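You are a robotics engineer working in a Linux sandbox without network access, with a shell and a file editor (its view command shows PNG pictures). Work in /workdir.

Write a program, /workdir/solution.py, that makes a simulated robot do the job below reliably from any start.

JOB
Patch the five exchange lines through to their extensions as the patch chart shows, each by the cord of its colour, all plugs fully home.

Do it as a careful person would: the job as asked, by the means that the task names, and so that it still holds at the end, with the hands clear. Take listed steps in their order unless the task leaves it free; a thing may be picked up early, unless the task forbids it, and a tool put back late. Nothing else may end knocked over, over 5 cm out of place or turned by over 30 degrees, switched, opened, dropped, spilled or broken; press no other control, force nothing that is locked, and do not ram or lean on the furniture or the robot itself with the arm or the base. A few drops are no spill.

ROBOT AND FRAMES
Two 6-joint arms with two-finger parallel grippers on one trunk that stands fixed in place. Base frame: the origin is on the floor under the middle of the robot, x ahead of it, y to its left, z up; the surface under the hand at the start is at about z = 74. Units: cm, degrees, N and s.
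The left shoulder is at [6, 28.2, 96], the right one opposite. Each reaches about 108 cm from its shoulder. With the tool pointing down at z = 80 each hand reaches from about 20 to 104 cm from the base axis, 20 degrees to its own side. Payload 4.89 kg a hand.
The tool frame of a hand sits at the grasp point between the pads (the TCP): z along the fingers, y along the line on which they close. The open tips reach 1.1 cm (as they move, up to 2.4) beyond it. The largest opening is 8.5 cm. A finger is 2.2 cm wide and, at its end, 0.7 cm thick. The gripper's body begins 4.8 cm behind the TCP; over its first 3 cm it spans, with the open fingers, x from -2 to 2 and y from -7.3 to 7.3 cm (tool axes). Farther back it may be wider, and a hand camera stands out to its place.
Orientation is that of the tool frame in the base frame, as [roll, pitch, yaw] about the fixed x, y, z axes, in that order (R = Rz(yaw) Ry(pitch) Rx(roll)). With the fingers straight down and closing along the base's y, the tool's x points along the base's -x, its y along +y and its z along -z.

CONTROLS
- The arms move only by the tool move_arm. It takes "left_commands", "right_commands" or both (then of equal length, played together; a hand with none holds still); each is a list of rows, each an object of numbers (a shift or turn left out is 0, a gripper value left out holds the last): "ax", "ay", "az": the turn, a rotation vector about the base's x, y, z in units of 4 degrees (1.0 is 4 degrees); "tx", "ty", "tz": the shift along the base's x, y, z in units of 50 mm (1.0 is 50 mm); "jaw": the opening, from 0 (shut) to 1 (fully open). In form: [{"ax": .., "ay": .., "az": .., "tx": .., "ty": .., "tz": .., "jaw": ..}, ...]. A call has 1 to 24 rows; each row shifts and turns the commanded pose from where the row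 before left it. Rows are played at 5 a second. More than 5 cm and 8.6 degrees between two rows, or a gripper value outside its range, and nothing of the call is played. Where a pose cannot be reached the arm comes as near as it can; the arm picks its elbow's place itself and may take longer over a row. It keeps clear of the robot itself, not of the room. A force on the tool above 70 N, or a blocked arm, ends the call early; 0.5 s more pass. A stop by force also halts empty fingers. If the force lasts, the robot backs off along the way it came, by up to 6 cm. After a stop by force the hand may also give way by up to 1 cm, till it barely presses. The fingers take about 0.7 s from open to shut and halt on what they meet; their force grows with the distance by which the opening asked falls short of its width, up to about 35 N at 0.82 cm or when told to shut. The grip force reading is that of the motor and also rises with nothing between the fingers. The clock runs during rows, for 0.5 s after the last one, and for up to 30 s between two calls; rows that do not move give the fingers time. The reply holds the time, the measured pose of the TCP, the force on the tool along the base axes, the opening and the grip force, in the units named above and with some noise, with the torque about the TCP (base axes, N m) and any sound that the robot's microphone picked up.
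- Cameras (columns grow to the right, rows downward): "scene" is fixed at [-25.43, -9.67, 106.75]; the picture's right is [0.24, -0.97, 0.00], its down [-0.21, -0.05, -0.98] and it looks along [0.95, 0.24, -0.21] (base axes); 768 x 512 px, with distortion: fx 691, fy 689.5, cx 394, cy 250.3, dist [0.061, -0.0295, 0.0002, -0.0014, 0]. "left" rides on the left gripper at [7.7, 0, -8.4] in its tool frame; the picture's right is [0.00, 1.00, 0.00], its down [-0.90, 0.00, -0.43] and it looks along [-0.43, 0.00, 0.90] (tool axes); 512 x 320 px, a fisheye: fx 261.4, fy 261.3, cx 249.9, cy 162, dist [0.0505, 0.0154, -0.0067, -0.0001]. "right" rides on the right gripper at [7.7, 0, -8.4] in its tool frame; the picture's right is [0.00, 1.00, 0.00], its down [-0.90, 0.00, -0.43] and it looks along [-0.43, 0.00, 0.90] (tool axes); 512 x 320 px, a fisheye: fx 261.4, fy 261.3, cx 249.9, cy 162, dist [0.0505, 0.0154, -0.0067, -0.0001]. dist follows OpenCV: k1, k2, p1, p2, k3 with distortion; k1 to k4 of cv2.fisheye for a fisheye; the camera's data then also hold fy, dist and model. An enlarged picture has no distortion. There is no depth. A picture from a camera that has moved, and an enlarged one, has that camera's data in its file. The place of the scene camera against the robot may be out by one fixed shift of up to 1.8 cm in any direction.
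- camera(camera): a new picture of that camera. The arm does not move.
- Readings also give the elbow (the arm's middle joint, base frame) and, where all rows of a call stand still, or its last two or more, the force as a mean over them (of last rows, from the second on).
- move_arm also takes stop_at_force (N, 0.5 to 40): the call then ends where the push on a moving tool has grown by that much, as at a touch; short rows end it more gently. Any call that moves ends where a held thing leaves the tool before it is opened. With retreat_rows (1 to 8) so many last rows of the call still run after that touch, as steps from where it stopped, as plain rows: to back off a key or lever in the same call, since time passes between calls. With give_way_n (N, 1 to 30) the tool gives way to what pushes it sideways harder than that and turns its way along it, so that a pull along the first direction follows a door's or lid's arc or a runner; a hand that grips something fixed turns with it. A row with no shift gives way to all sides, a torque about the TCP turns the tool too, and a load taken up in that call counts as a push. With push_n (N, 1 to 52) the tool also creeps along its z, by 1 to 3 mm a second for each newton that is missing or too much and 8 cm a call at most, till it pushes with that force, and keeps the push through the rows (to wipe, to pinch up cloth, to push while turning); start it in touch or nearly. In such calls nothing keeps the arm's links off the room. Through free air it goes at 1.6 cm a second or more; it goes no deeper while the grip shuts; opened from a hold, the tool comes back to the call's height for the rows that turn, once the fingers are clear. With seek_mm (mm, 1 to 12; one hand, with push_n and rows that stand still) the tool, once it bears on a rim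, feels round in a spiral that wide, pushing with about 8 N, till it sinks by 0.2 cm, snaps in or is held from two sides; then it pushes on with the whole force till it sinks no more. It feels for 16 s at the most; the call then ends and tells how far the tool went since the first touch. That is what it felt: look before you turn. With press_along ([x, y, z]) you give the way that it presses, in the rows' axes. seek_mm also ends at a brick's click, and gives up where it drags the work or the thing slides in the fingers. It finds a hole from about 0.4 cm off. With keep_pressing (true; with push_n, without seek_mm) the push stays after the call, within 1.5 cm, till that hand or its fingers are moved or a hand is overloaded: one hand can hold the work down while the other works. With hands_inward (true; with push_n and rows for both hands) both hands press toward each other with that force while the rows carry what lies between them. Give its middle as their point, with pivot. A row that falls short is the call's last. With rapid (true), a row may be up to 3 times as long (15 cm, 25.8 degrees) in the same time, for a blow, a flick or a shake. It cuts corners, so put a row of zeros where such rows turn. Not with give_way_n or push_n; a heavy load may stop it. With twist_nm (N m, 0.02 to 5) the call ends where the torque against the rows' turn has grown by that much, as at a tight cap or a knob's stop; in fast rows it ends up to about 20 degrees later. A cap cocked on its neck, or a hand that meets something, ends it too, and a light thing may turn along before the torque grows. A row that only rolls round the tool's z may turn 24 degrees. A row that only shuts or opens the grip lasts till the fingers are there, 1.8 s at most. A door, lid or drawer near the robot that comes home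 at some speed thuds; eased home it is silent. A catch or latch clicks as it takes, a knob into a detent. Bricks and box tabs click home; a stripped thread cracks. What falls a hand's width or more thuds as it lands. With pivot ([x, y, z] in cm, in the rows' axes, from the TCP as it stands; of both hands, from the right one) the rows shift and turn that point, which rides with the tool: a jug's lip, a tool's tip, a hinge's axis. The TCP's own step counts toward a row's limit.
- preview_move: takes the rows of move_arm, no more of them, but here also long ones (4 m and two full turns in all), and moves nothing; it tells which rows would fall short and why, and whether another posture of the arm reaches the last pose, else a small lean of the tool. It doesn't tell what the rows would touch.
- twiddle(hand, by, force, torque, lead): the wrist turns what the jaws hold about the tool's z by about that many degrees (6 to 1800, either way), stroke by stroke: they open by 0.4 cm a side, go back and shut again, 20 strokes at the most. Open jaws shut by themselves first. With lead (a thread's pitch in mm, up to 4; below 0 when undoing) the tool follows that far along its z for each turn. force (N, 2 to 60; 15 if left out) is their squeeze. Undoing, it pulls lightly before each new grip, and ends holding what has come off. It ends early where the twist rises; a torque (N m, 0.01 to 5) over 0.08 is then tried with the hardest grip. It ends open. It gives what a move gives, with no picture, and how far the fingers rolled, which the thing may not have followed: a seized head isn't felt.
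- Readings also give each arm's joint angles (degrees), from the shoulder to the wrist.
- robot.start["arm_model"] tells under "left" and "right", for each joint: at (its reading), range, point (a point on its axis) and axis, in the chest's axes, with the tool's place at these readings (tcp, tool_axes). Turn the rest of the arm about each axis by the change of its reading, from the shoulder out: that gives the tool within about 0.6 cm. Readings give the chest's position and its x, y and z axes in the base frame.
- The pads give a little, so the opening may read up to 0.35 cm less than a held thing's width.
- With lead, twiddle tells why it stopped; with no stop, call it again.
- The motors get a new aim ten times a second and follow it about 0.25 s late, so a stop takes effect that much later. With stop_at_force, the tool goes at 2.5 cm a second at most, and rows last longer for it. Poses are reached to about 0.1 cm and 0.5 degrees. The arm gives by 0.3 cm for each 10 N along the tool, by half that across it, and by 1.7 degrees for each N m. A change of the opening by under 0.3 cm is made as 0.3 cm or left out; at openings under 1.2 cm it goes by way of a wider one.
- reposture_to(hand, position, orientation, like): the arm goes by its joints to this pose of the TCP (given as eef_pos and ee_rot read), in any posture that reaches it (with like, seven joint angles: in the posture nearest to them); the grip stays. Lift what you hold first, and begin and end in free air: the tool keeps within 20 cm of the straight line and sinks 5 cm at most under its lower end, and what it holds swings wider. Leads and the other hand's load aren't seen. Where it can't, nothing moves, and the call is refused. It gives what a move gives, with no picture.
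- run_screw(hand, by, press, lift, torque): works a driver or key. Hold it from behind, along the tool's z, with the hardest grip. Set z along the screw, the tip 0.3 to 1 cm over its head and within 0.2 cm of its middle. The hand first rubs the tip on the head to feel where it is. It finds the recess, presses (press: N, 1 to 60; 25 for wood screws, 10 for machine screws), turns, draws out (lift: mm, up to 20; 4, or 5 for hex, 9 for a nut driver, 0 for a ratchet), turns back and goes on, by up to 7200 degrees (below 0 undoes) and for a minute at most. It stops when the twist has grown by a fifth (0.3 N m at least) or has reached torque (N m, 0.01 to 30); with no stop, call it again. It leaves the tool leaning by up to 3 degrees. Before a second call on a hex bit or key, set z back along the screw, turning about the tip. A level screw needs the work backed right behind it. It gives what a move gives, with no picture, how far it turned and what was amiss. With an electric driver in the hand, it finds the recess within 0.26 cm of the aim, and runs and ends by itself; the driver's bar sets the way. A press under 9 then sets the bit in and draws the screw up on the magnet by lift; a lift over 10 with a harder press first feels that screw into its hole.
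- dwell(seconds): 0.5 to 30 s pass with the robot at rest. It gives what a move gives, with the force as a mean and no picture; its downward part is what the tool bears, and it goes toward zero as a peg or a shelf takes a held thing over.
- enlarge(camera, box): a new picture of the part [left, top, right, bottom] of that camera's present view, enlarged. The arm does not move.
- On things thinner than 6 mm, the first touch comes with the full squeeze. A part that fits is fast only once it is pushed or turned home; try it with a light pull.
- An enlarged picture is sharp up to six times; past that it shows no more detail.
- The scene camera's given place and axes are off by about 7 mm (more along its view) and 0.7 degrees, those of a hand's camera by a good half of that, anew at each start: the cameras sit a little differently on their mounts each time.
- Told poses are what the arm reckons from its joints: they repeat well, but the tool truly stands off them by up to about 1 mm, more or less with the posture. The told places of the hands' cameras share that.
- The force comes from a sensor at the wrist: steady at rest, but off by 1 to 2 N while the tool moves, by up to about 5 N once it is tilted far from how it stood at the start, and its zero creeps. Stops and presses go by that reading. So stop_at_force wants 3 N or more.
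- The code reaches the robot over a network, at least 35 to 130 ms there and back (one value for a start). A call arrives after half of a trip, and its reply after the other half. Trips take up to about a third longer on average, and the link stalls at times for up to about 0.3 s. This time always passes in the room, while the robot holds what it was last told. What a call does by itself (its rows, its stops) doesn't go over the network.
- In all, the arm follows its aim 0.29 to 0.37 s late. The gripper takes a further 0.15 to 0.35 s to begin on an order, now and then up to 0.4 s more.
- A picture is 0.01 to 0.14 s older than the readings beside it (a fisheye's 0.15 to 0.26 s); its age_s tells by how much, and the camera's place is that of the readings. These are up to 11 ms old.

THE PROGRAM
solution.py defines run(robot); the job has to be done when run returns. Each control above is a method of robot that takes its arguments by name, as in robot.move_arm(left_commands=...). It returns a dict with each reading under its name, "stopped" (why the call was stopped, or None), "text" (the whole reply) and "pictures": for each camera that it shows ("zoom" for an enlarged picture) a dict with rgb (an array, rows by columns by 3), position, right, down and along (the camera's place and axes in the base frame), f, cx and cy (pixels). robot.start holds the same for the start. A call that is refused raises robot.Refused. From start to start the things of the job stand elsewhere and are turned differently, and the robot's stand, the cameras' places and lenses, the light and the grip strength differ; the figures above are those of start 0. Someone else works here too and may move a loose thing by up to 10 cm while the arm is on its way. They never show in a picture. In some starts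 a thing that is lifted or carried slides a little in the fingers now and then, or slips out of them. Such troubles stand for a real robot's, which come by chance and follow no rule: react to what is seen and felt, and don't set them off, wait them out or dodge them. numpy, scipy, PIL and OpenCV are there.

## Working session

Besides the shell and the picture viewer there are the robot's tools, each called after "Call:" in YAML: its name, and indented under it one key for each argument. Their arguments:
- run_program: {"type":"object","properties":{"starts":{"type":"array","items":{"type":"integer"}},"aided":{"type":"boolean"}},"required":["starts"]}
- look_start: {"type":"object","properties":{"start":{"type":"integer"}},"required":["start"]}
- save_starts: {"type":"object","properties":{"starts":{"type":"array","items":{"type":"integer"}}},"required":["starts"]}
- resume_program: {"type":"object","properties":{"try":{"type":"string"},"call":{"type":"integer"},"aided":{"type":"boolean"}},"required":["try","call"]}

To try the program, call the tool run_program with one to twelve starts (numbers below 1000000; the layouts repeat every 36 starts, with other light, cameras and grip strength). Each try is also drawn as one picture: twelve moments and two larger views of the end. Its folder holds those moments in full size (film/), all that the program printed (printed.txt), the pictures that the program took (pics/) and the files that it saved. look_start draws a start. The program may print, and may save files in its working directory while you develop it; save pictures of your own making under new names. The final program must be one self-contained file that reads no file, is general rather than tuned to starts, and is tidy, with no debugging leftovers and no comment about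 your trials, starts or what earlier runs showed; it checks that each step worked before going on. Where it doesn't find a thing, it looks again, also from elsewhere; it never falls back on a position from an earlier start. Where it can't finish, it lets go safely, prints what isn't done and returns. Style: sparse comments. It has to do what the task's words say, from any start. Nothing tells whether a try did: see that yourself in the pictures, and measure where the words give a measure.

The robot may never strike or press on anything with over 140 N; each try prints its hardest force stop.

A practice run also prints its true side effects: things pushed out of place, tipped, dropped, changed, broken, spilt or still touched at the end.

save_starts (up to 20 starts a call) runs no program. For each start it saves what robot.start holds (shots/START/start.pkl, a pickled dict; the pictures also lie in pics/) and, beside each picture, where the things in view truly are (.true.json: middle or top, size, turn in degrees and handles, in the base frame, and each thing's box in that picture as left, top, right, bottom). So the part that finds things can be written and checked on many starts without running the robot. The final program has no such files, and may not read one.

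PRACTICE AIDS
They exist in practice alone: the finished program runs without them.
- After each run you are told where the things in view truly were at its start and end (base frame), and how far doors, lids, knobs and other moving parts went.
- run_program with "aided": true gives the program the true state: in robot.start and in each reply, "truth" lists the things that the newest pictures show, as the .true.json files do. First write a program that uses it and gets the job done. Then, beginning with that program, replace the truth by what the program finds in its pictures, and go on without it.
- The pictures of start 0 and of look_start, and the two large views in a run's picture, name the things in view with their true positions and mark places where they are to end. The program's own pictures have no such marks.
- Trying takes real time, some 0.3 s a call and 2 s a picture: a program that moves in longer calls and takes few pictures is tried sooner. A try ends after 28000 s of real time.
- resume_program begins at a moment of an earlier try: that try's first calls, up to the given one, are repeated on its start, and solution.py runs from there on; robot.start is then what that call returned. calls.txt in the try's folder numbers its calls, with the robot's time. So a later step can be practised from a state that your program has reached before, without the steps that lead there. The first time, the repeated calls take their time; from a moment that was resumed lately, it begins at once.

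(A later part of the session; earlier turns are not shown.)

```bash
cd /workdir && cat src/e_job.py
```

```text
@dataclass
class Grasp:
    """Places along a plug: where the fingers come down, how wide, where they shut, and how far they back out."""
    landing: float
    opening: float
    place: float
    retreat: float
    cost: float


@dataclass
class Drag:
    """A point of a cord, the cord's heading there, where the point is to go, and how the hand turns on the way."""
    spot: np.ndarray
    yaw: float
    goal: np.ndarray
    turn: float


class Scene:
    """What is known of the field, its chart and the cords, and the ways of looking at them."""

    def __init__(self, arm):
        self.arm = arm
        self.field = self.top = self.labels = self.plan = self.white = self.cover = None
        self.chart, self.placed, self.plugs = {}, {}, []

    def find_field(self):
        self.arm.rise(TABLE_Z + 40)
        self.arm.mount = np.zeros(6)
        for x, y, yaw in ((46, 14, -45), (45, 0, 0), (42, -10, -45), (45, 28, 0), (45, 10, 45), (40, 20, -45)):
            try:
                self.arm.aim(np.array([x, y, TABLE_Z + 50]), yaw, 5)
                view = self.arm.picture()
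                field, quality = search_field([view], view.position + 25 * heading(yaw), TABLE_Z)
                log('search', field.origin, field.yaw, quality)  #DEV
                if quality > 0.62:
                    return self.study_field(Field(*field.origin, wrap(field.yaw)))
            except Trouble:
                log('trouble', traceback.format_exc(0))  #DEV
                self.arm.rise(TABLE_Z + 40)
        raise Trouble('the jack field was not found')

    def study_field(self, field):
        views = []
        for u, turn, lean, distance, tilt in ((0, 0, -10, 34, 32), (-13, -30, 5, 28, 40), (-13, 40, 25, 26, 50),
                                              (0, 0, 45, 26, 62), (13, -40, 25, 26, 50), (13, 30, 5, 28, 40)):
            target = field.world(u, 0, JACK_HEIGHT)
            self.arm.aim(target - distance * tool_axes(field.yaw + turn, tilt)[:, 2], field.yaw + turn, lean)
            views.append(self.arm.zoom_at(target, 85))
        self.field, self.arm.mount = calibrate(views, field)
        log('field', self.field.origin, self.field.yaw, self.arm.mount)  #DEV
        u, v = grid(-22.5, 22.5, -4.2, -0.2, 0.1)
        top = cv2.GaussianBlur(sample_all(views, self.field.world(u, v, FIELD_TOP)), (0, 0), 0.7)
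        self.top, self.labels = (u, v, opponent(top)), jack_labels(views, self.field)

    def find_chart(self):
        for u, height, turn, lean in ((0, 38, 0, 50), (-10, 30, 0, 56), (10, 30, 0, 56),
                                      (0, 38, 40, 50), (0, 38, -40, 50)):
            self.arm.aim(self.field.world(u, 22, height), self.field.yaw + turn, lean)
            for column in (250, 330, 170):
                try:
                    self.chart = read_chart(self.arm.zoom(column, 140, 135).rgb, self.labels)
                    return
                except Trouble:
                    continue
        raise Trouble('the patch chart could not be read')

    def survey(self, aside=0):
        """Looks at the whole table: where the field now stands, and where the loose plugs lie."""
        for _ in range(3):
            self.arm.rise(self.field.origin[2] + 14)
            self.arm.aim(self.field.world(aside, 20, 60), self.field.yaw, -9)
            views = [self.arm.zoom(column, row, 72) for column in (250, 128, 372) for row in (72, 180)]
            field, quality = align_top(views, self.field, *self.top)
            log('survey', self.field.local(field.origin), round(field.yaw - self.field.yaw, 2), round(quality, 2))  #DEV
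            if quality > 0.8:
                break
            field, quality = search_field([self.arm.picture()], self.field.origin, self.field.origin[2])
            if quality > 0.62:
                self.field = Field(*field.origin, wrap(field.yaw))
            else:
                self.find_field()
        else:
            raise Trouble('the jack field was lost from view')
        self.field = field
        self.take_stock(views)

    def take_stock(self, views):
        self.plan = Plan(views, self.field, (-44, 44, -8, 46), 0.1)
        self.white = self.plan.white
        self.plugs = self.loose_plugs(self.plan, views[0])
        self.cover = self.plan.cover([self.span(colour) for colour in self.chart if not self.open_jacks(colour)])
        keep('survey', self.plan, self.plugs)  #DEV

    def look_down(self, point, yaw):
        """A plan of what lies round a point, seen from right above it, and the loose plugs there."""
        self.arm.aim(point + 24 * UP, yaw, -15)
        view = self.arm.zoom_at(point, 95)
        u, v, _ = self.field.local(point)
        plan = Plan([view], self.field, (u - 9, u + 9, v - 9, v + 9), 0.05, self.white)
        return plan, self.loose_plugs(plan, view)

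    def loose_plugs(self, plan, view):
        plugs = plan.find_plugs()
        for jack, colour in self.placed.items():
            boot = self.field.world(JACKS[jack], np.arange(4.5, 7, 0.4), JACK_HEIGHT)
            seen = view.onto(boot, self.field.origin[2] + BARREL_RADIUS)
            plugs = [plug for plug in plugs
                     if plug.colour not in (colour, 'grey') or length(plug.point(-3.4) - seen).min() > 0.5]
        return plugs

    def inspect(self, jacks):
        """{jack: how far its plug is from home}; jacks that turn out to be empty are struck off."""
        gaps = {}
        for group in ('ABC', '12345', 'DEF'):
            wanted = [jack for jack in group if jack in jacks]
            if wanted:
                self.arm.rise(self.field.origin[2] + 14)
                self.arm.aim(self.field.world(np.mean([JACKS[jack] for jack in wanted]), 10, 28), self.field.yaw, -10)
            for jack in wanted:
                view = self.arm.zoom_at(self.field.world(JACKS[jack], 3, JACK_HEIGHT), 50)
                gap, boot = measure_gap(view, self.white, self.field, JACKS[jack])
                ring = find_jack(view, self.field, JACKS[jack], 0.3)[1] > 0.85
                stray = any(plug.colour == self.placed[jack] for plug in self.plugs)
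                log('gap', jack, round(gap, 2), boot, round(find_jack(view, self.field, JACKS[jack], 0.3)[1], 2), stray)  #DEV
                if sum([not boot, ring, stray]) > 1:
                    del self.placed[jack]
                else:
                    gaps[jack] = gap
        return gaps

    def span(self, colour):
        return sorted(JACKS[jack] for jack in self.chart[colour])

    def open_jacks(self, colour):
        return sorted((jack for jack in self.chart[colour] if jack not in self.placed), key=JACKS.get)

    def ends(self, colour):
        """The loose plugs of a cord, as far as they are seen."""
        plugs = sorted((plug for plug in self.plugs if plug.colour == colour), key=lambda plug: -plug.score)
        return plugs[:len(self.open_jacks(colour))]


class Planner:
    """Decides what to take and how. A plug lifted through the loop of a plugged cord would tie the two together."""

    def __init__(self, scene):
        self.scene, self.arm = scene, scene.arm

    def order(self):
        """The order of the colours in which the fewest loose cords get under plugged ones, and those go late."""
        scene = self.scene

        def under(colour, upper):
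            left, right = scene.span(upper)
            places = [scene.field.local(plug.centre)[0] for plug in scene.ends(colour)]
            return max((ramp(min(u - left, right - u), -4, 0) for u in places), default=0)

        def covered(order):
            layers = [[under(colour, upper) for upper in order[:index]] for index, colour in enumerate(order)]
            return sum(max(layer, default=0) * (1.3 - 0.06 * len(layer)) + 0.1 * sum(layer) for layer in layers)

        return min(permutations(scene.chart), key=covered)

    def buried(self, colour):
        """Whether a loose plug of a cord is hidden or lies among the plugged loops."""
        scene, ends = self.scene, self.scene.ends(colour)
        inside = [scene.plan.at(scene.cover, plug.point(np.array([BOOT_END, -1.0]))).max() > 0 for plug in ends]
        return len(ends) < len(scene.open_jacks(colour)) or any(inside)

    def pairs(self, colour):
        """(plug, jack) for each loose end, such that the cord is not twisted."""
        field, ends, jacks = self.scene.field, self.scene.ends(colour), self.scene.open_jacks(colour)
        right = sum(heading(plug.yaw - 90) for plug in ends) + 0.3 * field.axes[:, 0]
        return list(zip(sorted(ends, key=lambda plug: plug.centre @ right), jacks))

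    def next_plug(self, colour, shunned):
        """The (plug, jack) to do next, or None, and whether any end of the cord is hard to get at."""
        scene, pairs = self.scene, self.pairs(colour)
        options, awkward = [], self.buried(colour)
        for plug, jack in pairs:
            grasp = self.grasp(scene.plan, plug, [other for other in scene.plugs if other is not plug])
            awkward = awkward or grasp is None or grasp.cost > 1.5
            if grasp is None:
                continue
            # The end that has farther to go opens the U; its cord should not sweep over the other end.
            cost = grasp.cost + (jack == shunned) - 0.04 * abs(JACKS[jack] - scene.field.local(plug.centre)[0])
            for other in (other for other, _ in pairs if other is not plug):
                bight = (plug.point(-18) + other.point(-18)) / 2
                swept = np.float32([plug.centre, scene.field.world(JACKS[jack], 5, 0), bight])[:, :2].copy()
                cost += ramp(cv2.pointPolygonTest(swept, other.centre[:2].tolist(), True), -4, 0)
            log('option', colour, scene.field.local(plug.centre)[:2], round(wrap(plug.yaw - scene.field.yaw)), jack, round(grasp.cost, 2), round(cost, 2))  #DEV
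            options.append((cost, (plug, jack)))
        return min(options, key=lambda option: option[0], default=(0, None))[1], awkward

    def hand_yaw(self, point, yaw):
        """A heading for the hand, reached the short way round from the field's if the wrist nearly allows it."""
        yaw = self.scene.field.yaw + wrap(yaw - self.scene.field.yaw)
        strain = self.arm.strain(point, yaw)
        return self.arm.reachable(point, yaw - 360 * np.sign(strain) * (abs(strain) > WRIST_RANGE + 14))

    def hand_fits(self, point, yaw):
        """Whether the hand, with its fingertips on the table there, clears the field and the plugs in it."""
        field = self.scene.field
        outline = np.array([(2.4, 6), (2.4, -6), (-2.4, 6), (-2.4, -6), (0, 6), (0, -6), (2.4, 0), (-10, 3), (-10, -3)])
        u, v, _ = field.local(plug_points(point, yaw, *outline.T)).T
        if ((abs(u) < FIELD_HALF + 0.5) & (v < 0.3)).any():
            return False
        for jack in self.scene.placed:
            offset = field.world(JACKS[jack], np.linspace(0, 5.4, 7), 0) - point
            if ((abs(offset @ heading(yaw)) < 1.8) & (abs(offset @ heading(yaw + 90)) < 3.8)).any():
                return False
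        return True

    def grasp(self, plan, plug, others):
        """The fingers come down astride a free part of the plug, and from there slide to its barrel."""
        clutter = plan.clutter(others, plug)
        options = []
        for landing in (-1.4, -1.1, -1.7, -0.8, -2.0, -0.3, 0.3, 0.9, 1.6, 2.4, 3.0, 3.6, 4.2):
            place = landing if landing < -0.5 else -1.1
            if not (self.hand_fits(plug.point(landing), plug.yaw) and self.hand_fits(plug.point(place), plug.yaw)):
                continue
            for opening in (2.4, 2.0 if landing < 2.3 else 1.4):
                hit = plan.area(clutter, plug.centre, plug.yaw, landing - 1.25, landing + 1.25, opening / 2 + 0.85)
                swept = plan.area(clutter, plug.centre, plug.yaw, place - 1.2, landing + 1.2, 1.9)
                fuss = 0.03 * abs(landing + 1.4) + 0.1 * (opening < 2.4) + 0.1 * (landing > place)
                options.append(Grasp(landing, opening, place, 0.0, float(4 * hit + 0.1 * swept + fuss)))
        if not options:
            return None
        grasp = min(options, key=lambda option: option.cost)
        over = [a for a in np.arange(grasp.landing + 1, TIP + 0.6, 0.3)
                if plan.area(clutter, plug.centre, plug.yaw, a, a + 0.3, 1.0) > 0.08]
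        grasp.retreat = TIP + 1.0 - min(over) if over else 0.0
        return grasp

    def drag(self, colour, tried):
        """Where to take a cord and where to draw it, so that its plugs come to lie in the open; or None."""
        scene, plan, field = self.scene, self.scene.plan, self.scene.field
        room, clutter, ends = plan.room(), plan.clutter(scene.plugs), scene.ends(colour)
        spots, yaws, beside = plan.strands(colour, clutter)
        on_table = plan.at(room, spots) > 0.5
        spots, yaws, beside = spots[on_table], yaws[on_table], beside[on_table]
        # The hand keeps off the robot and off other things, but may pass the table's front edge a little.
        u, v = (x.ravel() for x in grid(-39, 39, 12, 44, 2))
        goals = field.world(u, v, BARREL_RADIUS)
        goals = goals[(plan.at(room, field.world(u, np.clip(28, v - 7, v), 0)) > 3) & (goals[:, 0] > 30)]
        if not len(spots) or not len(goals):
            return None

        fixed = [Plug(colour, field.world(JACKS[jack], HOME, BARREL_RADIUS), field.yaw)
                 for jack in scene.chart[colour] if jack in scene.placed]
        known = fixed + ends
        arcs = along_cord(known[0], spots, yaws) if known else -field.local(spots)[:, 1]
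        ends += [Plug(colour, spots[np.argmax(arcs)], field.yaw)] * (2 - len(known))
        middle = np.mean([plug.centre for plug in ends], 0)
        effort = 3 * beside + 2 * ramp(plan.at(scene.cover, spots), -2, 0)
        effort += [20 * (not self.hand_fits(spot, yaw) and not self.hand_fits(spot, yaw + 180))
                   for spot, yaw in zip(spots, yaws)]
        effort += sum(ramp(length(spots - drag.spot), 4, 0) for drag in tried)
        starts, slack = spots[:, None], length(spots - middle)[:, None]
        cost = effort[:, None] + 0.01 * length(goals - starts) + 0.05 * np.maximum(-plan.at(room, goals), 0)
        for plug in fixed:
            slack = np.maximum(slack, 0.9 * (CORD_LENGTH - BOOT_END - arcs[:, None]))
            cost += 20 * (length(goals - plug.point(BOOT_END)) > arcs[:, None] - 3)
        way = starts + np.linspace(0, 1, 12)[:, None, None, None] * (goals - starts)
        cost += 3 * ramp(plan.at(scene.cover, way), -3, 0).mean(0)

        own = plan.blur(plan.cord(colour), 0.2) > 0.1
        foreign = plan.blur(clutter * ~(own | np.any([plan.plug_mask(plug, 0.4) for plug in ends], 0)), 0.7)
        centres, yaw = towed(ends, slack, starts, goals)
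        for centre in centres:
            body = plug_points(centre[..., None, :], yaw[..., None], np.linspace(BOOT_END, TIP, 5), 0)
            cost += 3 * ramp(plan.at(scene.cover, body), -4, 3).mean(-1) + 3 * plan.at(foreign, body).mean(-1)
            margin = plan.at(room, body).min(-1)
            cost += ramp(margin, 7, 2) + 10 * ramp(margin, 2.5, 0.5) + 3 * ramp(field.local(centre)[..., 1], 11, 7)
        cost += 3 * ramp(length(np.mean(centres, 0) - middle), 5, 0)
        best = row, column = np.unravel_index(np.argmin(cost), cost.shape)
        log('drag', field.local(spots[row])[:2], field.local(goals[column])[:2], round(cost[best], 2), round(arcs[row], 1), [field.local(c[best])[:2] for c in centres])  #DEV
        keep('drag', plan, [Plug(colour, c[best], yaw[best]) for c in centres], (scene.cover > 0) * 0.4, (spots[row], goals[column]))  #DEV
        turn = np.clip(wrap(yaw[best] - bearing(middle - spots[row])), -90, 90)
        return Drag(spots[row], yaws[row], goals[column], turn) if cost[best] < 12 else None

    def cord_yaw(self, spot, yaw, turn):
        """Of the hand's two headings on a cord, the one that leaves the wrist more room."""
        yaws = [self.hand_yaw(spot, yaw + flip) for flip in (0, 180) if self.hand_fits(spot, yaw + flip)]
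        if not yaws:
            raise Trouble('the cord cannot be taken there')
        return min(yaws, key=lambda yaw: abs(self.arm.strain(spot, yaw + turn / 2)))


class Job:
    def __init__(self, robot):
        self.robot, self.arm = robot, Arm(robot, 'left')
        self.scene = Scene(self.arm)
        self.planner = Planner(self.scene)
        self.trail, self.loose = [], set()

    def come_down(self, point, yaw, opening):
        """Lowers the open fingers round something, feeling the last of the way."""
        arm = self.arm
        arm.move(point + 11 * UP, yaw, 0, opening)
        arm.move(point + 5.5 * UP)
        arm.settle(point + 5.5 * UP, 0.1)
        arm.move(point + 1.5 * UP, guard=5, step=1.0, rest=1)
        arm.move(point, guard=5, step=0.3)
        log('down', self.scene.field.local(arm.position) - self.scene.field.local(point), arm.force, arm.reply['stopped'])  #DEV
        if arm.position[2] > point[2] + 0.45:
            raise Trouble('something is in the way of the fingers')

    def let_go(self):
        self.arm.grip(max(2.3, self.arm.opening + 0.7))
        self.arm.rise(self.scene.field.origin[2] + 14)

    def draw_out(self, colour, drag):
        """Draws a cord along the table, so that its plugs slide out from under whatever hangs over them."""
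        arm, planner = self.arm, self.planner
        plan, plugs = self.scene.look_down(drag.spot, planner.cord_yaw(drag.spot, drag.yaw, drag.turn))
        spots, yaws, beside = plan.strands(colour, plan.clutter(plugs))
        keep('look', plan, [Plug(colour, *x) for x in zip(spots, yaws, beside) if length(x[0] - drag.spot) < 3])  #DEV
        cost = length(spots - drag.spot) + 3 * beside
        if not len(spots) or cost.min() > 6:
            raise Trouble('the cord is no longer there')
        spot = spots[np.argmin(cost)]
        yaw = planner.cord_yaw(spot, yaws[np.argmin(cost)], drag.turn)
        lift = (DRAG_HEIGHT - BARREL_RADIUS) * UP
        try:
            self.come_down(spot + (CORD_HEIGHT - BARREL_RADIUS) * UP, yaw, 2.4)
            arm.grip(0)
            log('shut on cord', arm.opening, arm.force)  #DEV
            if not 0.08 < arm.opening < 0.7:
                raise Trouble('the fingers did not shut on the cord alone')
            arm.move(spot + lift)
            free = arm.move(drag.goal + lift, arm.reachable(drag.goal, yaw + drag.turn), guard=6, step=2.0)
            log('dragged', self.scene.field.local(arm.position), arm.force, arm.opening, bool(arm.reply['stopped']))  #DEV
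            arm.move(arm.position - (DRAG_HEIGHT - GRASP_HEIGHT - 0.2) * UP, guard=5, step=0.5)
            if not free:
                raise Caught('the cord is caught')
        finally:
            self.let_go()

    def pick(self, plug):
        """Looks at a plug once more and takes it by its barrel."""
        arm, planner = self.arm, self.planner
        plan, plugs = self.scene.look_down(plug.centre, planner.hand_yaw(plug.centre, plug.yaw))
        others = [other for other in plugs + self.scene.plugs if length(other.centre - plug.centre) > 1.2]
        same = [other for other in plugs if other.colour == plug.colour and length(other.centre - plug.centre) <= 1.2]
        keep('look', plan, plugs)  #DEV
        grasp = planner.grasp(plan, same[0], others) if same else None
        log('grasp', grasp)  #DEV
        if grasp is None:
            raise Trouble('the plug is not where it can be taken')
        plug = same[0]
        landing = plug.point(grasp.landing) + (GRASP_HEIGHT - BARREL_RADIUS) * UP
        self.come_down(landing, planner.hand_yaw(landing, plug.yaw), grasp.opening)
        if grasp.landing != grasp.place:
            arm.grip(2.2)
            arm.move(np.r_[plug.point(grasp.place)[:2], arm.position[2]], guard=6, step=0.5)
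        arm.grip(0)
        log('shut', arm.opening, arm.force)  #DEV
        if not 1.2 < arm.opening < 1.53:
            raise Trouble('the fingers did not shut on the barrel alone')
        hold = Hold((plug.centre - arm.position) @ arm.axes * [1, 0, 1], -arm.attitude()[1])
        if grasp.retreat:
            arm.move(arm.position - grasp.retreat * heading(plug.yaw) + 0.3 * UP, guard=8, step=1.0)
        return hold

    def carry(self, position, yaw=None, lean=None):
        arm = self.arm
        self.trail.append((arm.position, arm.yaw))
        free = arm.move(position, yaw, lean, guard=8, step=2.0, rest=1)
        log('carry', self.scene.field.local(arm.position), arm.force, arm.opening, arm.reply['stopped'])  #DEV
        if arm.opening < 1.1:
            raise Trouble('the plug slipped out')
        if not free:
            raise Caught('the cord is caught')

    def put_back(self):
        """Takes the plug back the way it came."""
        while self.trail and self.arm.opening > 1.1:
            position, yaw = self.trail.pop()
            self.arm.move(position + 0.1 * UP, yaw, 0, guard=12 if self.trail else 5, step=1.0, rest=1)

    def bring(self, jack, hold):
        """Carries the plug over the other cords to just in front of a jack."""
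        field = self.scene.field
        u, v, _ = field.local(self.arm.position)
        self.carry(field.world(u, v, CARRY_HEIGHT))
        if v < 9:
            self.carry(field.world(u, 10, CARRY_HEIGHT))
        self.carry(field.world(JACKS[jack], 9, CARRY_HEIGHT), field.yaw, 0)
        self.carry(self.hand_for(hold, field.world(JACKS[jack], 2.2, JACK_HEIGHT)), field.yaw, -hold.pitch)
        self.trail.append((self.arm.position, self.arm.yaw))

    def hand_for(self, hold, tip):
        return tip - tool_axes(self.scene.field.yaw, -hold.pitch) @ hold.point(TIP)

    def depth(self, hold):
        """How far the tip is behind the field's face."""
        return -self.scene.field.local(self.arm.position + self.arm.axes @ hold.point(TIP))[1]

    def sight(self, jack, hold):
        """How the plug sits in the fingers, and where the jack is, as both appear from here."""
        arm, scene = self.arm, self.scene
        arm.play([{'tx': 0.0}] * 2)
        view = arm.zoom_at(arm.position + arm.axes @ hold.point(-1), 65)
        hold = measure_hold(view, scene.white, arm.position, arm.axes, hold)
        truth_hold('seen', arm, hold)  #DEV
        if abs(hold.pitch) > 15:
            raise Trouble('the plug sits askew in the fingers')
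        view = arm.zoom_at(scene.field.world(JACKS[jack], 0, JACK_HEIGHT), 43)
        target, quality = find_jack(view, scene.field, JACKS[jack], 0.6)
        log('ring', scene.field.local(target) - [JACKS[jack], 0, JACK_HEIGHT], round(quality, 2))  #DEV
        if quality < 0.55:
            raise Trouble('the jack is not seen')
        return hold, target

    def enter(self, jack, hold):
        """Lines the tip up with the jack by eye and feels it in."""
        arm, yaw = self.arm, self.scene.field.yaw
        ahead = heading(yaw)
        for _ in range(3):
            hold, target = self.sight(jack, hold)
            start = self.hand_for(hold, target - 0.9 * ahead)
            arm.move(start, yaw, -hold.pitch, guard=8, step=1.0)
            arm.settle(start, 0.06)
            arm.move(arm.position + 2.6 * ahead, guard=5, step=0.2, rest=0)
            touch = self.depth(hold)
            log('enter', round(touch, 2), self.scene.field.local(self.scene.field.origin + arm.force), arm.reply['stopped'])  #DEV
            if touch > 0.8:
                return hold
            if touch > -0.4:
                arm.play([{'tx': 0.0}] * 2, push_n=12, seek_mm=4, press_along=ahead.tolist())
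                log('seek', round(self.depth(hold), 2), arm.reply['text'][:300].replace('\n', ' '))  #DEV
                if self.depth(hold) > touch + 0.4 and self.depth(hold) > 0.6:
                    return hold
            # Where the tip met the face tells how far from the camera it really is.
            ray = (hold.point(TIP) - CAMERA_MOUNT) * [1, 0, 1]
            hold = Hold(hold.centre - ray * (touch - 0.1) / (arm.axes @ ray @ ahead), hold.pitch)
            arm.move(arm.position - (max(self.depth(hold), 0) + 1) * ahead)
            arm.move(self.hand_for(hold, target - 2.2 * ahead), yaw, -hold.pitch)
        raise Trouble('the plug did not find the jack')

    def press_home(self, hold):
        """Pushes harder step by step, so that the loose field bears no more than it has to; True if it snaps in."""
        arm, ahead = self.arm, heading(self.scene.field.yaw)
        for force in (16, 22, 28, 34, 40):
            if 'snap' in arm.heard:
                break
            left = max(TIP - HOME - self.depth(hold), 0)
            arm.move(arm.position + (left + 0.2 + 0.03 * force) * ahead, guard=force, step=0.15, rest=0)
            log('push', force, round(self.depth(hold), 2), self.scene.field.local(self.scene.field.origin + arm.force), 'snap' in arm.heard, arm.opening, bool(arm.reply['stopped']))  #DEV
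        arm.move(arm.position - 0.02 * max(-arm.force @ ahead, 0) * ahead)
        log('eased', round(self.depth(hold), 2), self.scene.field.local(self.scene.field.origin + arm.force))  #DEV
        return 'snap' in arm.heard

    def patch(self, plug, jack):
        """Takes a plug to its jack; True if it was heard to snap home."""
        self.trail = []
        try:
            hold = self.pick(plug)
            self.bring(jack, hold)
            hold = self.enter(jack, hold)
        except Trouble:
            self.put_back()
            self.let_go()
            raise
        snapped = self.press_home(hold)
        self.scene.placed[jack] = plug.colour
        self.let_go()
        return snapped

    def press_again(self, jack, gap):
        self.arm.heard = ''
        field, hold = self.scene.field, Hold(np.array([-1.4, 0, GRASP_HEIGHT - BARREL_RADIUS]))
        try:
            self.come_down(self.hand_for(hold, field.world(JACKS[jack], HOME + gap - TIP, JACK_HEIGHT)), field.yaw, 2.4)
            self.arm.grip(0)
            if 1.2 < self.arm.opening < 1.9:
                self.press_home(hold)
        except Trouble:
            log('TROUBLE', traceback.format_exc(0))  #DEV
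            pass
        self.let_go()

    def make_sure(self, jacks):
        """Looks whether plugs are fully home, and presses in those that are not."""
        for tries_left in (2, 1, 0):
            gaps = self.scene.inspect(jacks)
            proud = {jack: gap for jack, gap in gaps.items() if gap > SEATED}
            self.loose = self.loose - set(jacks) | set(proud)
            if not proud or not tries_left:
                return
            for jack, gap in proud.items():
                self.press_again(jack, gap)
            self.scene.survey()
            jacks = list(proud)

    def connect(self, colour):
        """Plugs both ends of a cord in, first drawing it into the open where that is needed."""
        scene, planner = self.scene, self.planner
        failures, drags, stuck, shunned = 0, [], False, None
        while scene.open_jacks(colour) and failures < 6:
            pair, awkward = planner.next_plug(colour, shunned)
            wanted = (awkward or stuck) and len(drags) < (2 + failures if pair else 6)
            drag = planner.drag(colour, drags) if wanted else None
            log('==', colour, 'drag' if drag else pair and pair[1])  #DEV
            self.arm.heard, doubtful, stuck = '', [], False
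            try:
                if drag:
                    drags.append(drag)
                    self.draw_out(colour, drag)
                elif pair:
                    plug, shunned = pair
                    doubtful = [] if self.patch(plug, shunned) else [shunned]
                    failures, drags = (failures + 1 if doubtful else 0), []
                else:
                    raise Trouble('no plug can be taken')
            except Trouble as trouble:
                log('TROUBLE', trouble)  #DEV
                failures += 1
                stuck = not drag and (isinstance(trouble, Caught) or failures % 2 == 0)
            scene.survey((0, -7, 7)[failures % 3])
            self.make_sure(list(scene.placed) if 'pop' in self.arm.heard else doubtful)

    def prepare(self):
        other = Arm(self.robot, 'right')
        other.rise(TABLE_Z + 40)
        other.move(np.array([42, -48, TABLE_Z + 40]), 0, 0)
        self.arm.reply = other.reply
        self.scene.find_field()
        self.scene.find_chart()
        self.scene.survey()
        return self.planner.order()

    def work(self):
        order = self.prepare()
        log(self.scene.chart, order)  #DEV
        _S['order'] = order  #DEV
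        for _ in range(3):
            for colour in order:
                self.connect(colour)
            self.make_sure(list(self.scene.placed))
            if not any(self.scene.open_jacks(colour) for colour in order):
                return
            self.scene.survey()

    def withdraw(self):
        if self.scene.field is not None and self.arm.opening < 2.1:
            self.put_back()
            self.let_go()
        self.arm.rise(TABLE_Z + 35)

    def unfinished(self):
        scene = self.scene
        if not scene.chart:
            return ['no line is patched']
        return ([f'the {colour} cord is not in jack {jack}' for colour in scene.chart for jack in scene.open_jacks(colour)]
                + [f'the plug in jack {jack} is not fully home' for jack in sorted(self.loose)])


def run(robot):
    job = Job(robot)
    try:
        job.work()
    except (Trouble, robot.Refused) as trouble:
        print(f'Stopped: {trouble}.')
    job.withdraw()
    unfinished = job.unfinished()
    print('Not done: ' + '; '.join(unfinished) + '.' if unfinished else 'All five lines are patched.')
```

```bash
cd /workdir && cat src/a_geometry.py src/b_field.py
```

```text
"""Patches the exchange lines of a jack field through to their extensions, as its chart shows.

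Lengths are in cm and angles in degrees. In the field's frame u runs to the right along its face,
v out of the face and w up from the table. Along a plug, a runs from its middle to its tip.
"""
from dataclasses import dataclass
from itertools import permutations

import cv2
import numpy as np
from scipy import ndimage
from scipy.optimize import least_squares, linear_sum_assignment, minimize
from scipy.sparse.csgraph import dijkstra
from scipy.spatial.transform import Rotation

UP = np.array([0.0, 0.0, 1.0])
TABLE_Z = 74.0
CAMERA_MOUNT = np.array([7.7, 0.0, -8.4])
CAMERA_AXES = np.array([[0.0, 1.0, 0.0], [-0.902, 0.0, -0.431], [-0.431, 0.0, 0.902]]).T
FULL_OPENING = 8.5
WRIST_RANGE = 167  # either way from the arm's own heading

JACKS = {'A': -20.0, 'B': -16.2, 'C': -12.4, '1': -7.6, '2': -3.8, '3': 0.0,
         '4': 3.8, '5': 7.6, 'D': 12.4, 'E': 16.2, 'F': 20.0}
JACK_HEIGHT = 4.2
FIELD_HALF, FIELD_DEPTH, FIELD_TOP = 23.5, 11.0, 8.8

BOOT_END, BOOT, COLLAR, SHOULDER, TIP = -4.1, -2.85, 0.85, 1.12, 4.1
BARREL_RADIUS, BOOT_RADIUS = 0.7, 0.475
CORD_LENGTH = 36.0  # from boot to boot
HOME, SEATED = 1.1, 0.25  # v of the middle of a plug that is fully home, and how closely that can be seen
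GRASP_HEIGHT, CORD_HEIGHT, DRAG_HEIGHT, CARRY_HEIGHT = 2.65, 2.55, 4.5, 9.5  # w of the grasp point

# Colours relative to the bare table.
TONES = {'brown': (0.73, 0.49, 0.35), 'blue': (0.37, 0.6, 1.07), 'green': (0.35, 0.84, 0.47),
         'orange': (1.33, 0.67, 0.29), 'grey': (0.89, 0.91, 0.93)}


class Trouble(Exception):
    """A step did not work out."""


class Caught(Trouble):
    """A cord holds the hand back."""


def heading(yaw):
    return np.array([np.cos(np.radians(yaw)), np.sin(np.radians(yaw)), 0.0])


def bearing(vector):
    return np.degrees(np.arctan2(vector[..., 1], vector[..., 0]))


def length(vector):
    return np.linalg.norm(vector, axis=-1)


def wrap(angle):
    return (angle + 180) % 360 - 180


def ramp(x, low, high):
    return np.clip((x - low) / (high - low), 0, 1)


def grid(left, right, near, far, step):
    return np.meshgrid(np.arange(left, right + step / 2, step), np.arange(near, far + step / 2, step))


def tool_axes(yaw, lean):
    """Fingers down and leaning towards the heading, with the camera on the far side from it."""
    ahead, angle = heading(yaw), np.radians(lean)
    z = ahead * np.sin(angle) - UP * np.cos(angle)
    x = -ahead * np.cos(angle) - UP * np.sin(angle)
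    return np.column_stack([x, np.cross(z, x), z])


class Field:
    """The pose of the jack field; yaw is the heading in which plugs go in."""

    def __init__(self, x, y, z, yaw):
        self.origin, self.yaw = np.array([x, y, z], float), float(yaw)
        self.axes = np.column_stack([heading(yaw - 90), heading(yaw + 180), UP])

    def world(self, *uvw):
        return self.origin + np.stack(np.broadcast_arrays(*uvw), -1) @ self.axes.T

    def local(self, point):
        return (point - self.origin) @ self.axes

    def moved(self, du, dv, turn):
        return Field(*self.world(du, dv, 0), self.yaw + turn)


class View:
    """A picture of the hand camera, with the camera's pose corrected for how it sits on its mount."""

    def __init__(self, picture, mount):
        self.picture = picture
        self.rgb = np.asarray(picture['rgb'], np.float32)
        self.centre = np.array([picture['cx'], picture['cy']])
        self.set_mount(mount)

    def set_mount(self, mount):
        told = np.column_stack([self.picture[key] for key in ('right', 'down', 'along')])
        self.position = self.picture['position'] + told @ mount[:3]
        self.axes = told @ Rotation.from_rotvec(mount[3:], degrees=True).as_matrix()

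    def project(self, points):
        q = (points - self.position) @ self.axes
        if self.picture.get('model') != 'fisheye':
            return self.centre + self.picture['f'] * q[..., :2] / np.maximum(q[..., 2:], 0.1)
        radius = np.linalg.norm(q[..., :2], axis=-1, keepdims=True) + 1e-9
        angle = np.minimum(np.arctan2(radius, q[..., 2:]), 1.4)
        bent = angle * np.polyval([*self.picture['dist'][::-1], 1], angle ** 2)
        return self.centre + self.picture['f'] * q[..., :2] * bent / radius

    def onto(self, points, z):
        """Where the lines of sight through these points come down to a height."""
        return points + (points - self.position) * (points[..., 2:] - z) / (self.position[2] - points[..., 2:])

    def sample(self, points):
        """Colours at a two-dimensional array of points; NaN outside the picture."""
        pixels = self.project(points).astype(np.float32)
        return cv2.remap(self.rgb, pixels, None, cv2.INTER_LINEAR, borderValue=(np.nan,) * 4)


def sample_all(views, points):
    """The brightest of what the views show, so that a dark finger in one of them hides nothing."""
    return np.fmax.reduce([view.sample(points) for view in views])


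def correlation(a, b):
    """Over the pixels that both pictures show; 0 if they share few."""
    shared = np.isfinite(a + b).reshape(*a.shape[:2], -1).all(-1)
    if shared.mean() < 0.3:
        return 0.0
    a, b = a[shared] - a[shared].mean(0), b[shared] - b[shared].mean(0)
    return float((a * b).sum() / np.sqrt((a * a).sum() * (b * b).sum() + 1e-9))


def match_partly_seen(picture, pattern, mask):
    """The correlation of a masked pattern at each place in a picture, leaving out the picture's NaNs."""
    def total(a, b):
        return cv2.matchTemplate(np.float32(a), np.float32(b * mask), cv2.TM_CCORR).astype(float)

    seen = np.isfinite(picture)
    picture = np.where(seen, picture - picture[seen].sum() / max(seen.sum(), 1), 0)
    count, sum_a, sum_b = total(seen, 1) + 1e-6, total(picture, 1), total(seen, pattern)
    spread = (total(picture ** 2, 1) - sum_a ** 2 / count) * (total(seen, pattern ** 2) - sum_b ** 2 / count)
    return (total(picture, pattern) - sum_a * sum_b / count) / np.sqrt(abs(spread) + 1) * (count > 0.45 * mask.sum())


def peak(score):
    """Column and row of the highest score, to a fraction of a pixel, and that score (0 at the rim)."""
    row, col = np.unravel_index(np.argmax(score), score.shape)
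    if not (0 < row < score.shape[0] - 1 and 0 < col < score.shape[1] - 1):
        return np.array([col, row], float), 0.0
    lines = score[row, col - 1:col + 2], score[row - 1:row + 2, col]
    shift = [0.5 * (a - c) / min(a - 2 * b + c, -1e-9) for a, b, c in lines]
    return np.array([col, row]) + shift, float(score[row, col])


def descend(cost, steps):
    """The nearby minimum of a cost around zero."""
    simplex = np.vstack([np.zeros(len(steps)), np.diag(steps)])
    options = {'initial_simplex': simplex, 'xatol': 0.01, 'fatol': 1e-4, 'maxfev': 200}
    result = minimize(cost, simplex[0], method='Nelder-Mead', options=options)
    return result.x, result.fun


def top_pattern(u, v):
    """The field's top from afar: blue, with a yellow strip between two white ones."""
    pattern = np.full((*u.shape, 3), (60, 82, 115), np.float32)
    strip = (v > -3.56) & (v < -0.75)
    pattern[strip & (abs(u) < 9.43)] = (215, 200, 85)
    pattern[strip & (abs(u) > 10.6) & (abs(u) < 21.85)] = (205, 205, 205)
    return pattern


def opponent(rgb):
    light = rgb.mean(-1)
    return np.dstack([light, 2 * (rgb[..., :2].mean(-1) - rgb[..., 2])]).astype(np.float32)


def align_top(views, field, u, v, pattern):
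    """Shifts and turns the field till its top, as seen, matches the pattern."""
    def cost(change):
        return -correlation(opponent(sample_all(views, field.moved(*change).world(u, v, FIELD_TOP))), pattern)

    change, least = descend(cost, [0.3, 0.3, 1.0])
    return field.moved(*change), -least


def search_field(views, around, z):
    """The best match of the field's top at any heading within 45 cm of a point, and its quality."""
    step = 0.4
    u, v = grid(-23.2, 23.2, -10.4, 0, step)
    pattern = opponent(top_pattern(u, v))
    wide_u, wide_v = grid(-68, 68, -50, 50, step)
    best, found = -1, None
    for yaw in range(0, 360, 4):
        frame = Field(around[0], around[1], z, yaw)
        seen = opponent(np.nan_to_num(sample_all(views, frame.world(wide_u, wide_v, FIELD_TOP)), nan=100))
        (col, row), quality = peak(cv2.matchTemplate(seen, pattern, cv2.TM_CCOEFF_NORMED))
        if quality > best:
            best = quality
            found = frame.moved(wide_u[0, 0] - u[0, 0] + col * step, wide_v[0, 0] - v[0, 0] + row * step, 0)
    return align_top(views, found, u, v, pattern)


def find_jack(view, field, u, reach):
    """Where a jack's ring appears on the field's face, within reach of its place, and how surely."""
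    step, half = 0.025, 44
    size = half + int(reach / step)
    du, dw = grid(-size, size, -size, size, 1)
    patch = view.sample(field.world(u + du * step, 0, JACK_HEIGHT + dw * step))
    radius = np.hypot(*grid(-half, half, -half, half, 1)) * step
    ring = cv2.GaussianBlur(np.float32(1 - 0.85 * (radius < 0.95) + 0.65 * (radius < 0.68)), (0, 0), 1.5)
    place, quality = peak(match_partly_seen(patch[..., 0], ring, (radius > 0.5) & (radius < 1.1)))
    du, dw = (place + half - size) * step
    return field.world(u + du, 0, JACK_HEIGHT + dw), quality


def calibrate(views, field):
    """Fits the field's pose and the camera's seat on its mount to the jacks seen from several sides."""
    def errors(x):
        for view in views:
            view.set_mount(x[4:])
        pose = Field(*x[:4])
        return np.concatenate([view.project(pose.world(u, 0, JACK_HEIGHT)) - pixel for view, u, pixel in seen])

    x = np.r_[field.origin, field.yaw, np.zeros(6)]
    for reach in (1.8, 0.4):
        seen = []
        for view in views:
            for u in JACKS.values():
                pixel = view.project(field.world(u, 0, JACK_HEIGHT))
                if pixel.min() > 30 and pixel.max() < 482:
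                    place, quality = find_jack(view, field, u, reach)
                    if quality > 0.8:
                        seen.append((view, u, view.project(place)))
        if len(seen) < 14:
            raise Trouble('too few jacks were seen')
        x = least_squares(lambda x: np.r_[errors(x), x[4:], 10 * (x[2] - TABLE_Z)], x, loss='soft_l1').x
        field, scatter = Field(*x[:4]), np.percentile(abs(errors(x)), 90)
    if scatter > 1.5 or len({id(view) for view, _, _ in seen}) < len(views) - 1:
        raise Trouble('the views of the jacks do not agree')
    return field, x[4:]


def glyph(light):
    """The biggest dark mark in a picture, cut out and brought to one size."""
    ink = ramp(light, np.percentile(light, 70), np.percentile(light, 2) - 1e-3)
    count, labels, stats, _ = cv2.connectedComponentsWithStats(np.uint8(ink > 0.5))
    if count < 2:
        return np.zeros((28, 24), np.float32)
    x, y, width, height, _ = stats[1 + np.argmax(stats[1:, 4])]
    mark = cv2.resize(np.float32(ink[y:y + height, x:x + width]), (24, 28), interpolation=cv2.INTER_AREA)
    return cv2.GaussianBlur(mark, (0, 0), 1)


def jack_labels(views, field):
    u, v = grid(-1.4, 1.4, -3.4, -0.9, 0.04)
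    return {name: glyph(np.nan_to_num(sample_all(views, field.world(place + u, v, FIELD_TOP))[..., 0], nan=200))
            for name, place in JACKS.items()}


def find_bars(rgb):
    """The two ends of each of the chart's five colour bars, from the top down (the picture is upright)."""
    darkest = cv2.GaussianBlur(rgb.min(-1), (0, 0), 1)
    paper = cv2.morphologyEx(darkest, cv2.MORPH_CLOSE, np.ones((45, 1), np.uint8))
    solid = np.uint8(ndimage.binary_fill_holes(darkest < 0.87 * paper))
    solid = cv2.morphologyEx(solid, cv2.MORPH_OPEN, np.ones((7, 15), np.uint8))
    bars = []
    for outline in cv2.findContours(solid, cv2.RETR_EXTERNAL, cv2.CHAIN_APPROX_NONE)[0]:
        centre, (span, width), angle = cv2.minAreaRect(outline)
        if width > span:
            span, width, angle = width, span, angle - 90
        if 5 * width < span < 16 * width and abs(angle) < 30 and cv2.contourArea(outline) > 0.75 * span * width:
            bars.append(centre + np.outer([-0.5, 0.5], heading(angle)[:2]) * span)
    bars.sort(key=lambda bar: bar[:, 1].mean())
    for bar in bars:
        column = [other for other in bars if abs(other - bar)[:, 0].max() < 0.2 * (bar[1, 0] - bar[0, 0])]
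        if len(column) == 5:
            return np.float32(column)
    raise Trouble('the patch chart was not found')


def read_chart(rgb, labels):
    """{colour: (line, extension)}, read by comparing the chart's characters with the field's own."""
    rgb = np.ascontiguousarray(rgb[::-1, ::-1])
    corners = np.float32([[(x, 40 + 50 * row) for x in (100, 400)] for row in range(5)])
    warp, _ = cv2.findHomography(find_bars(rgb).reshape(-1, 2), corners.reshape(-1, 2))
    if warp is None:
        raise Trouble('the patch chart was not found')
    chart = cv2.warpPerspective(rgb, warp, (520, 280), flags=cv2.INTER_CUBIC)
    rows = [chart[18 + 50 * row:63 + 50 * row] for row in range(5)]

    def name_column(left, names):
        marks = [glyph(row[:, left:left + 70].mean(-1)) for row in rows]
        fit = np.array([[correlation(mark, labels[name]) for name in names] for mark in marks])
        best = fit.argmax(1)
        log('chart', names, np.sort(fit, 1)[:, -2:].round(2).tolist())  #DEV
        if fit.max(1).min() < 0.7 or len(set(best)) < 5:
            raise Trouble('the patch chart could not be read')
        return [names[index] for index in best]

    paper = np.median(chart[20:260, 410:500].reshape(-1, 3), 0)
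    tints = np.log([np.median(row[16:29, 115:165].reshape(-1, 3), 0) / paper + 0.05 for row in rows])
    gaps = tints[:, None] - np.log(np.array(list(TONES.values())) + 0.05)
    colours = [list(TONES)[index] for index in linear_sum_assignment(gaps.var(-1))[1]]
    return dict(zip(colours, zip(name_column(5, '12345'), name_column(420, 'ABCDEF'))))
```

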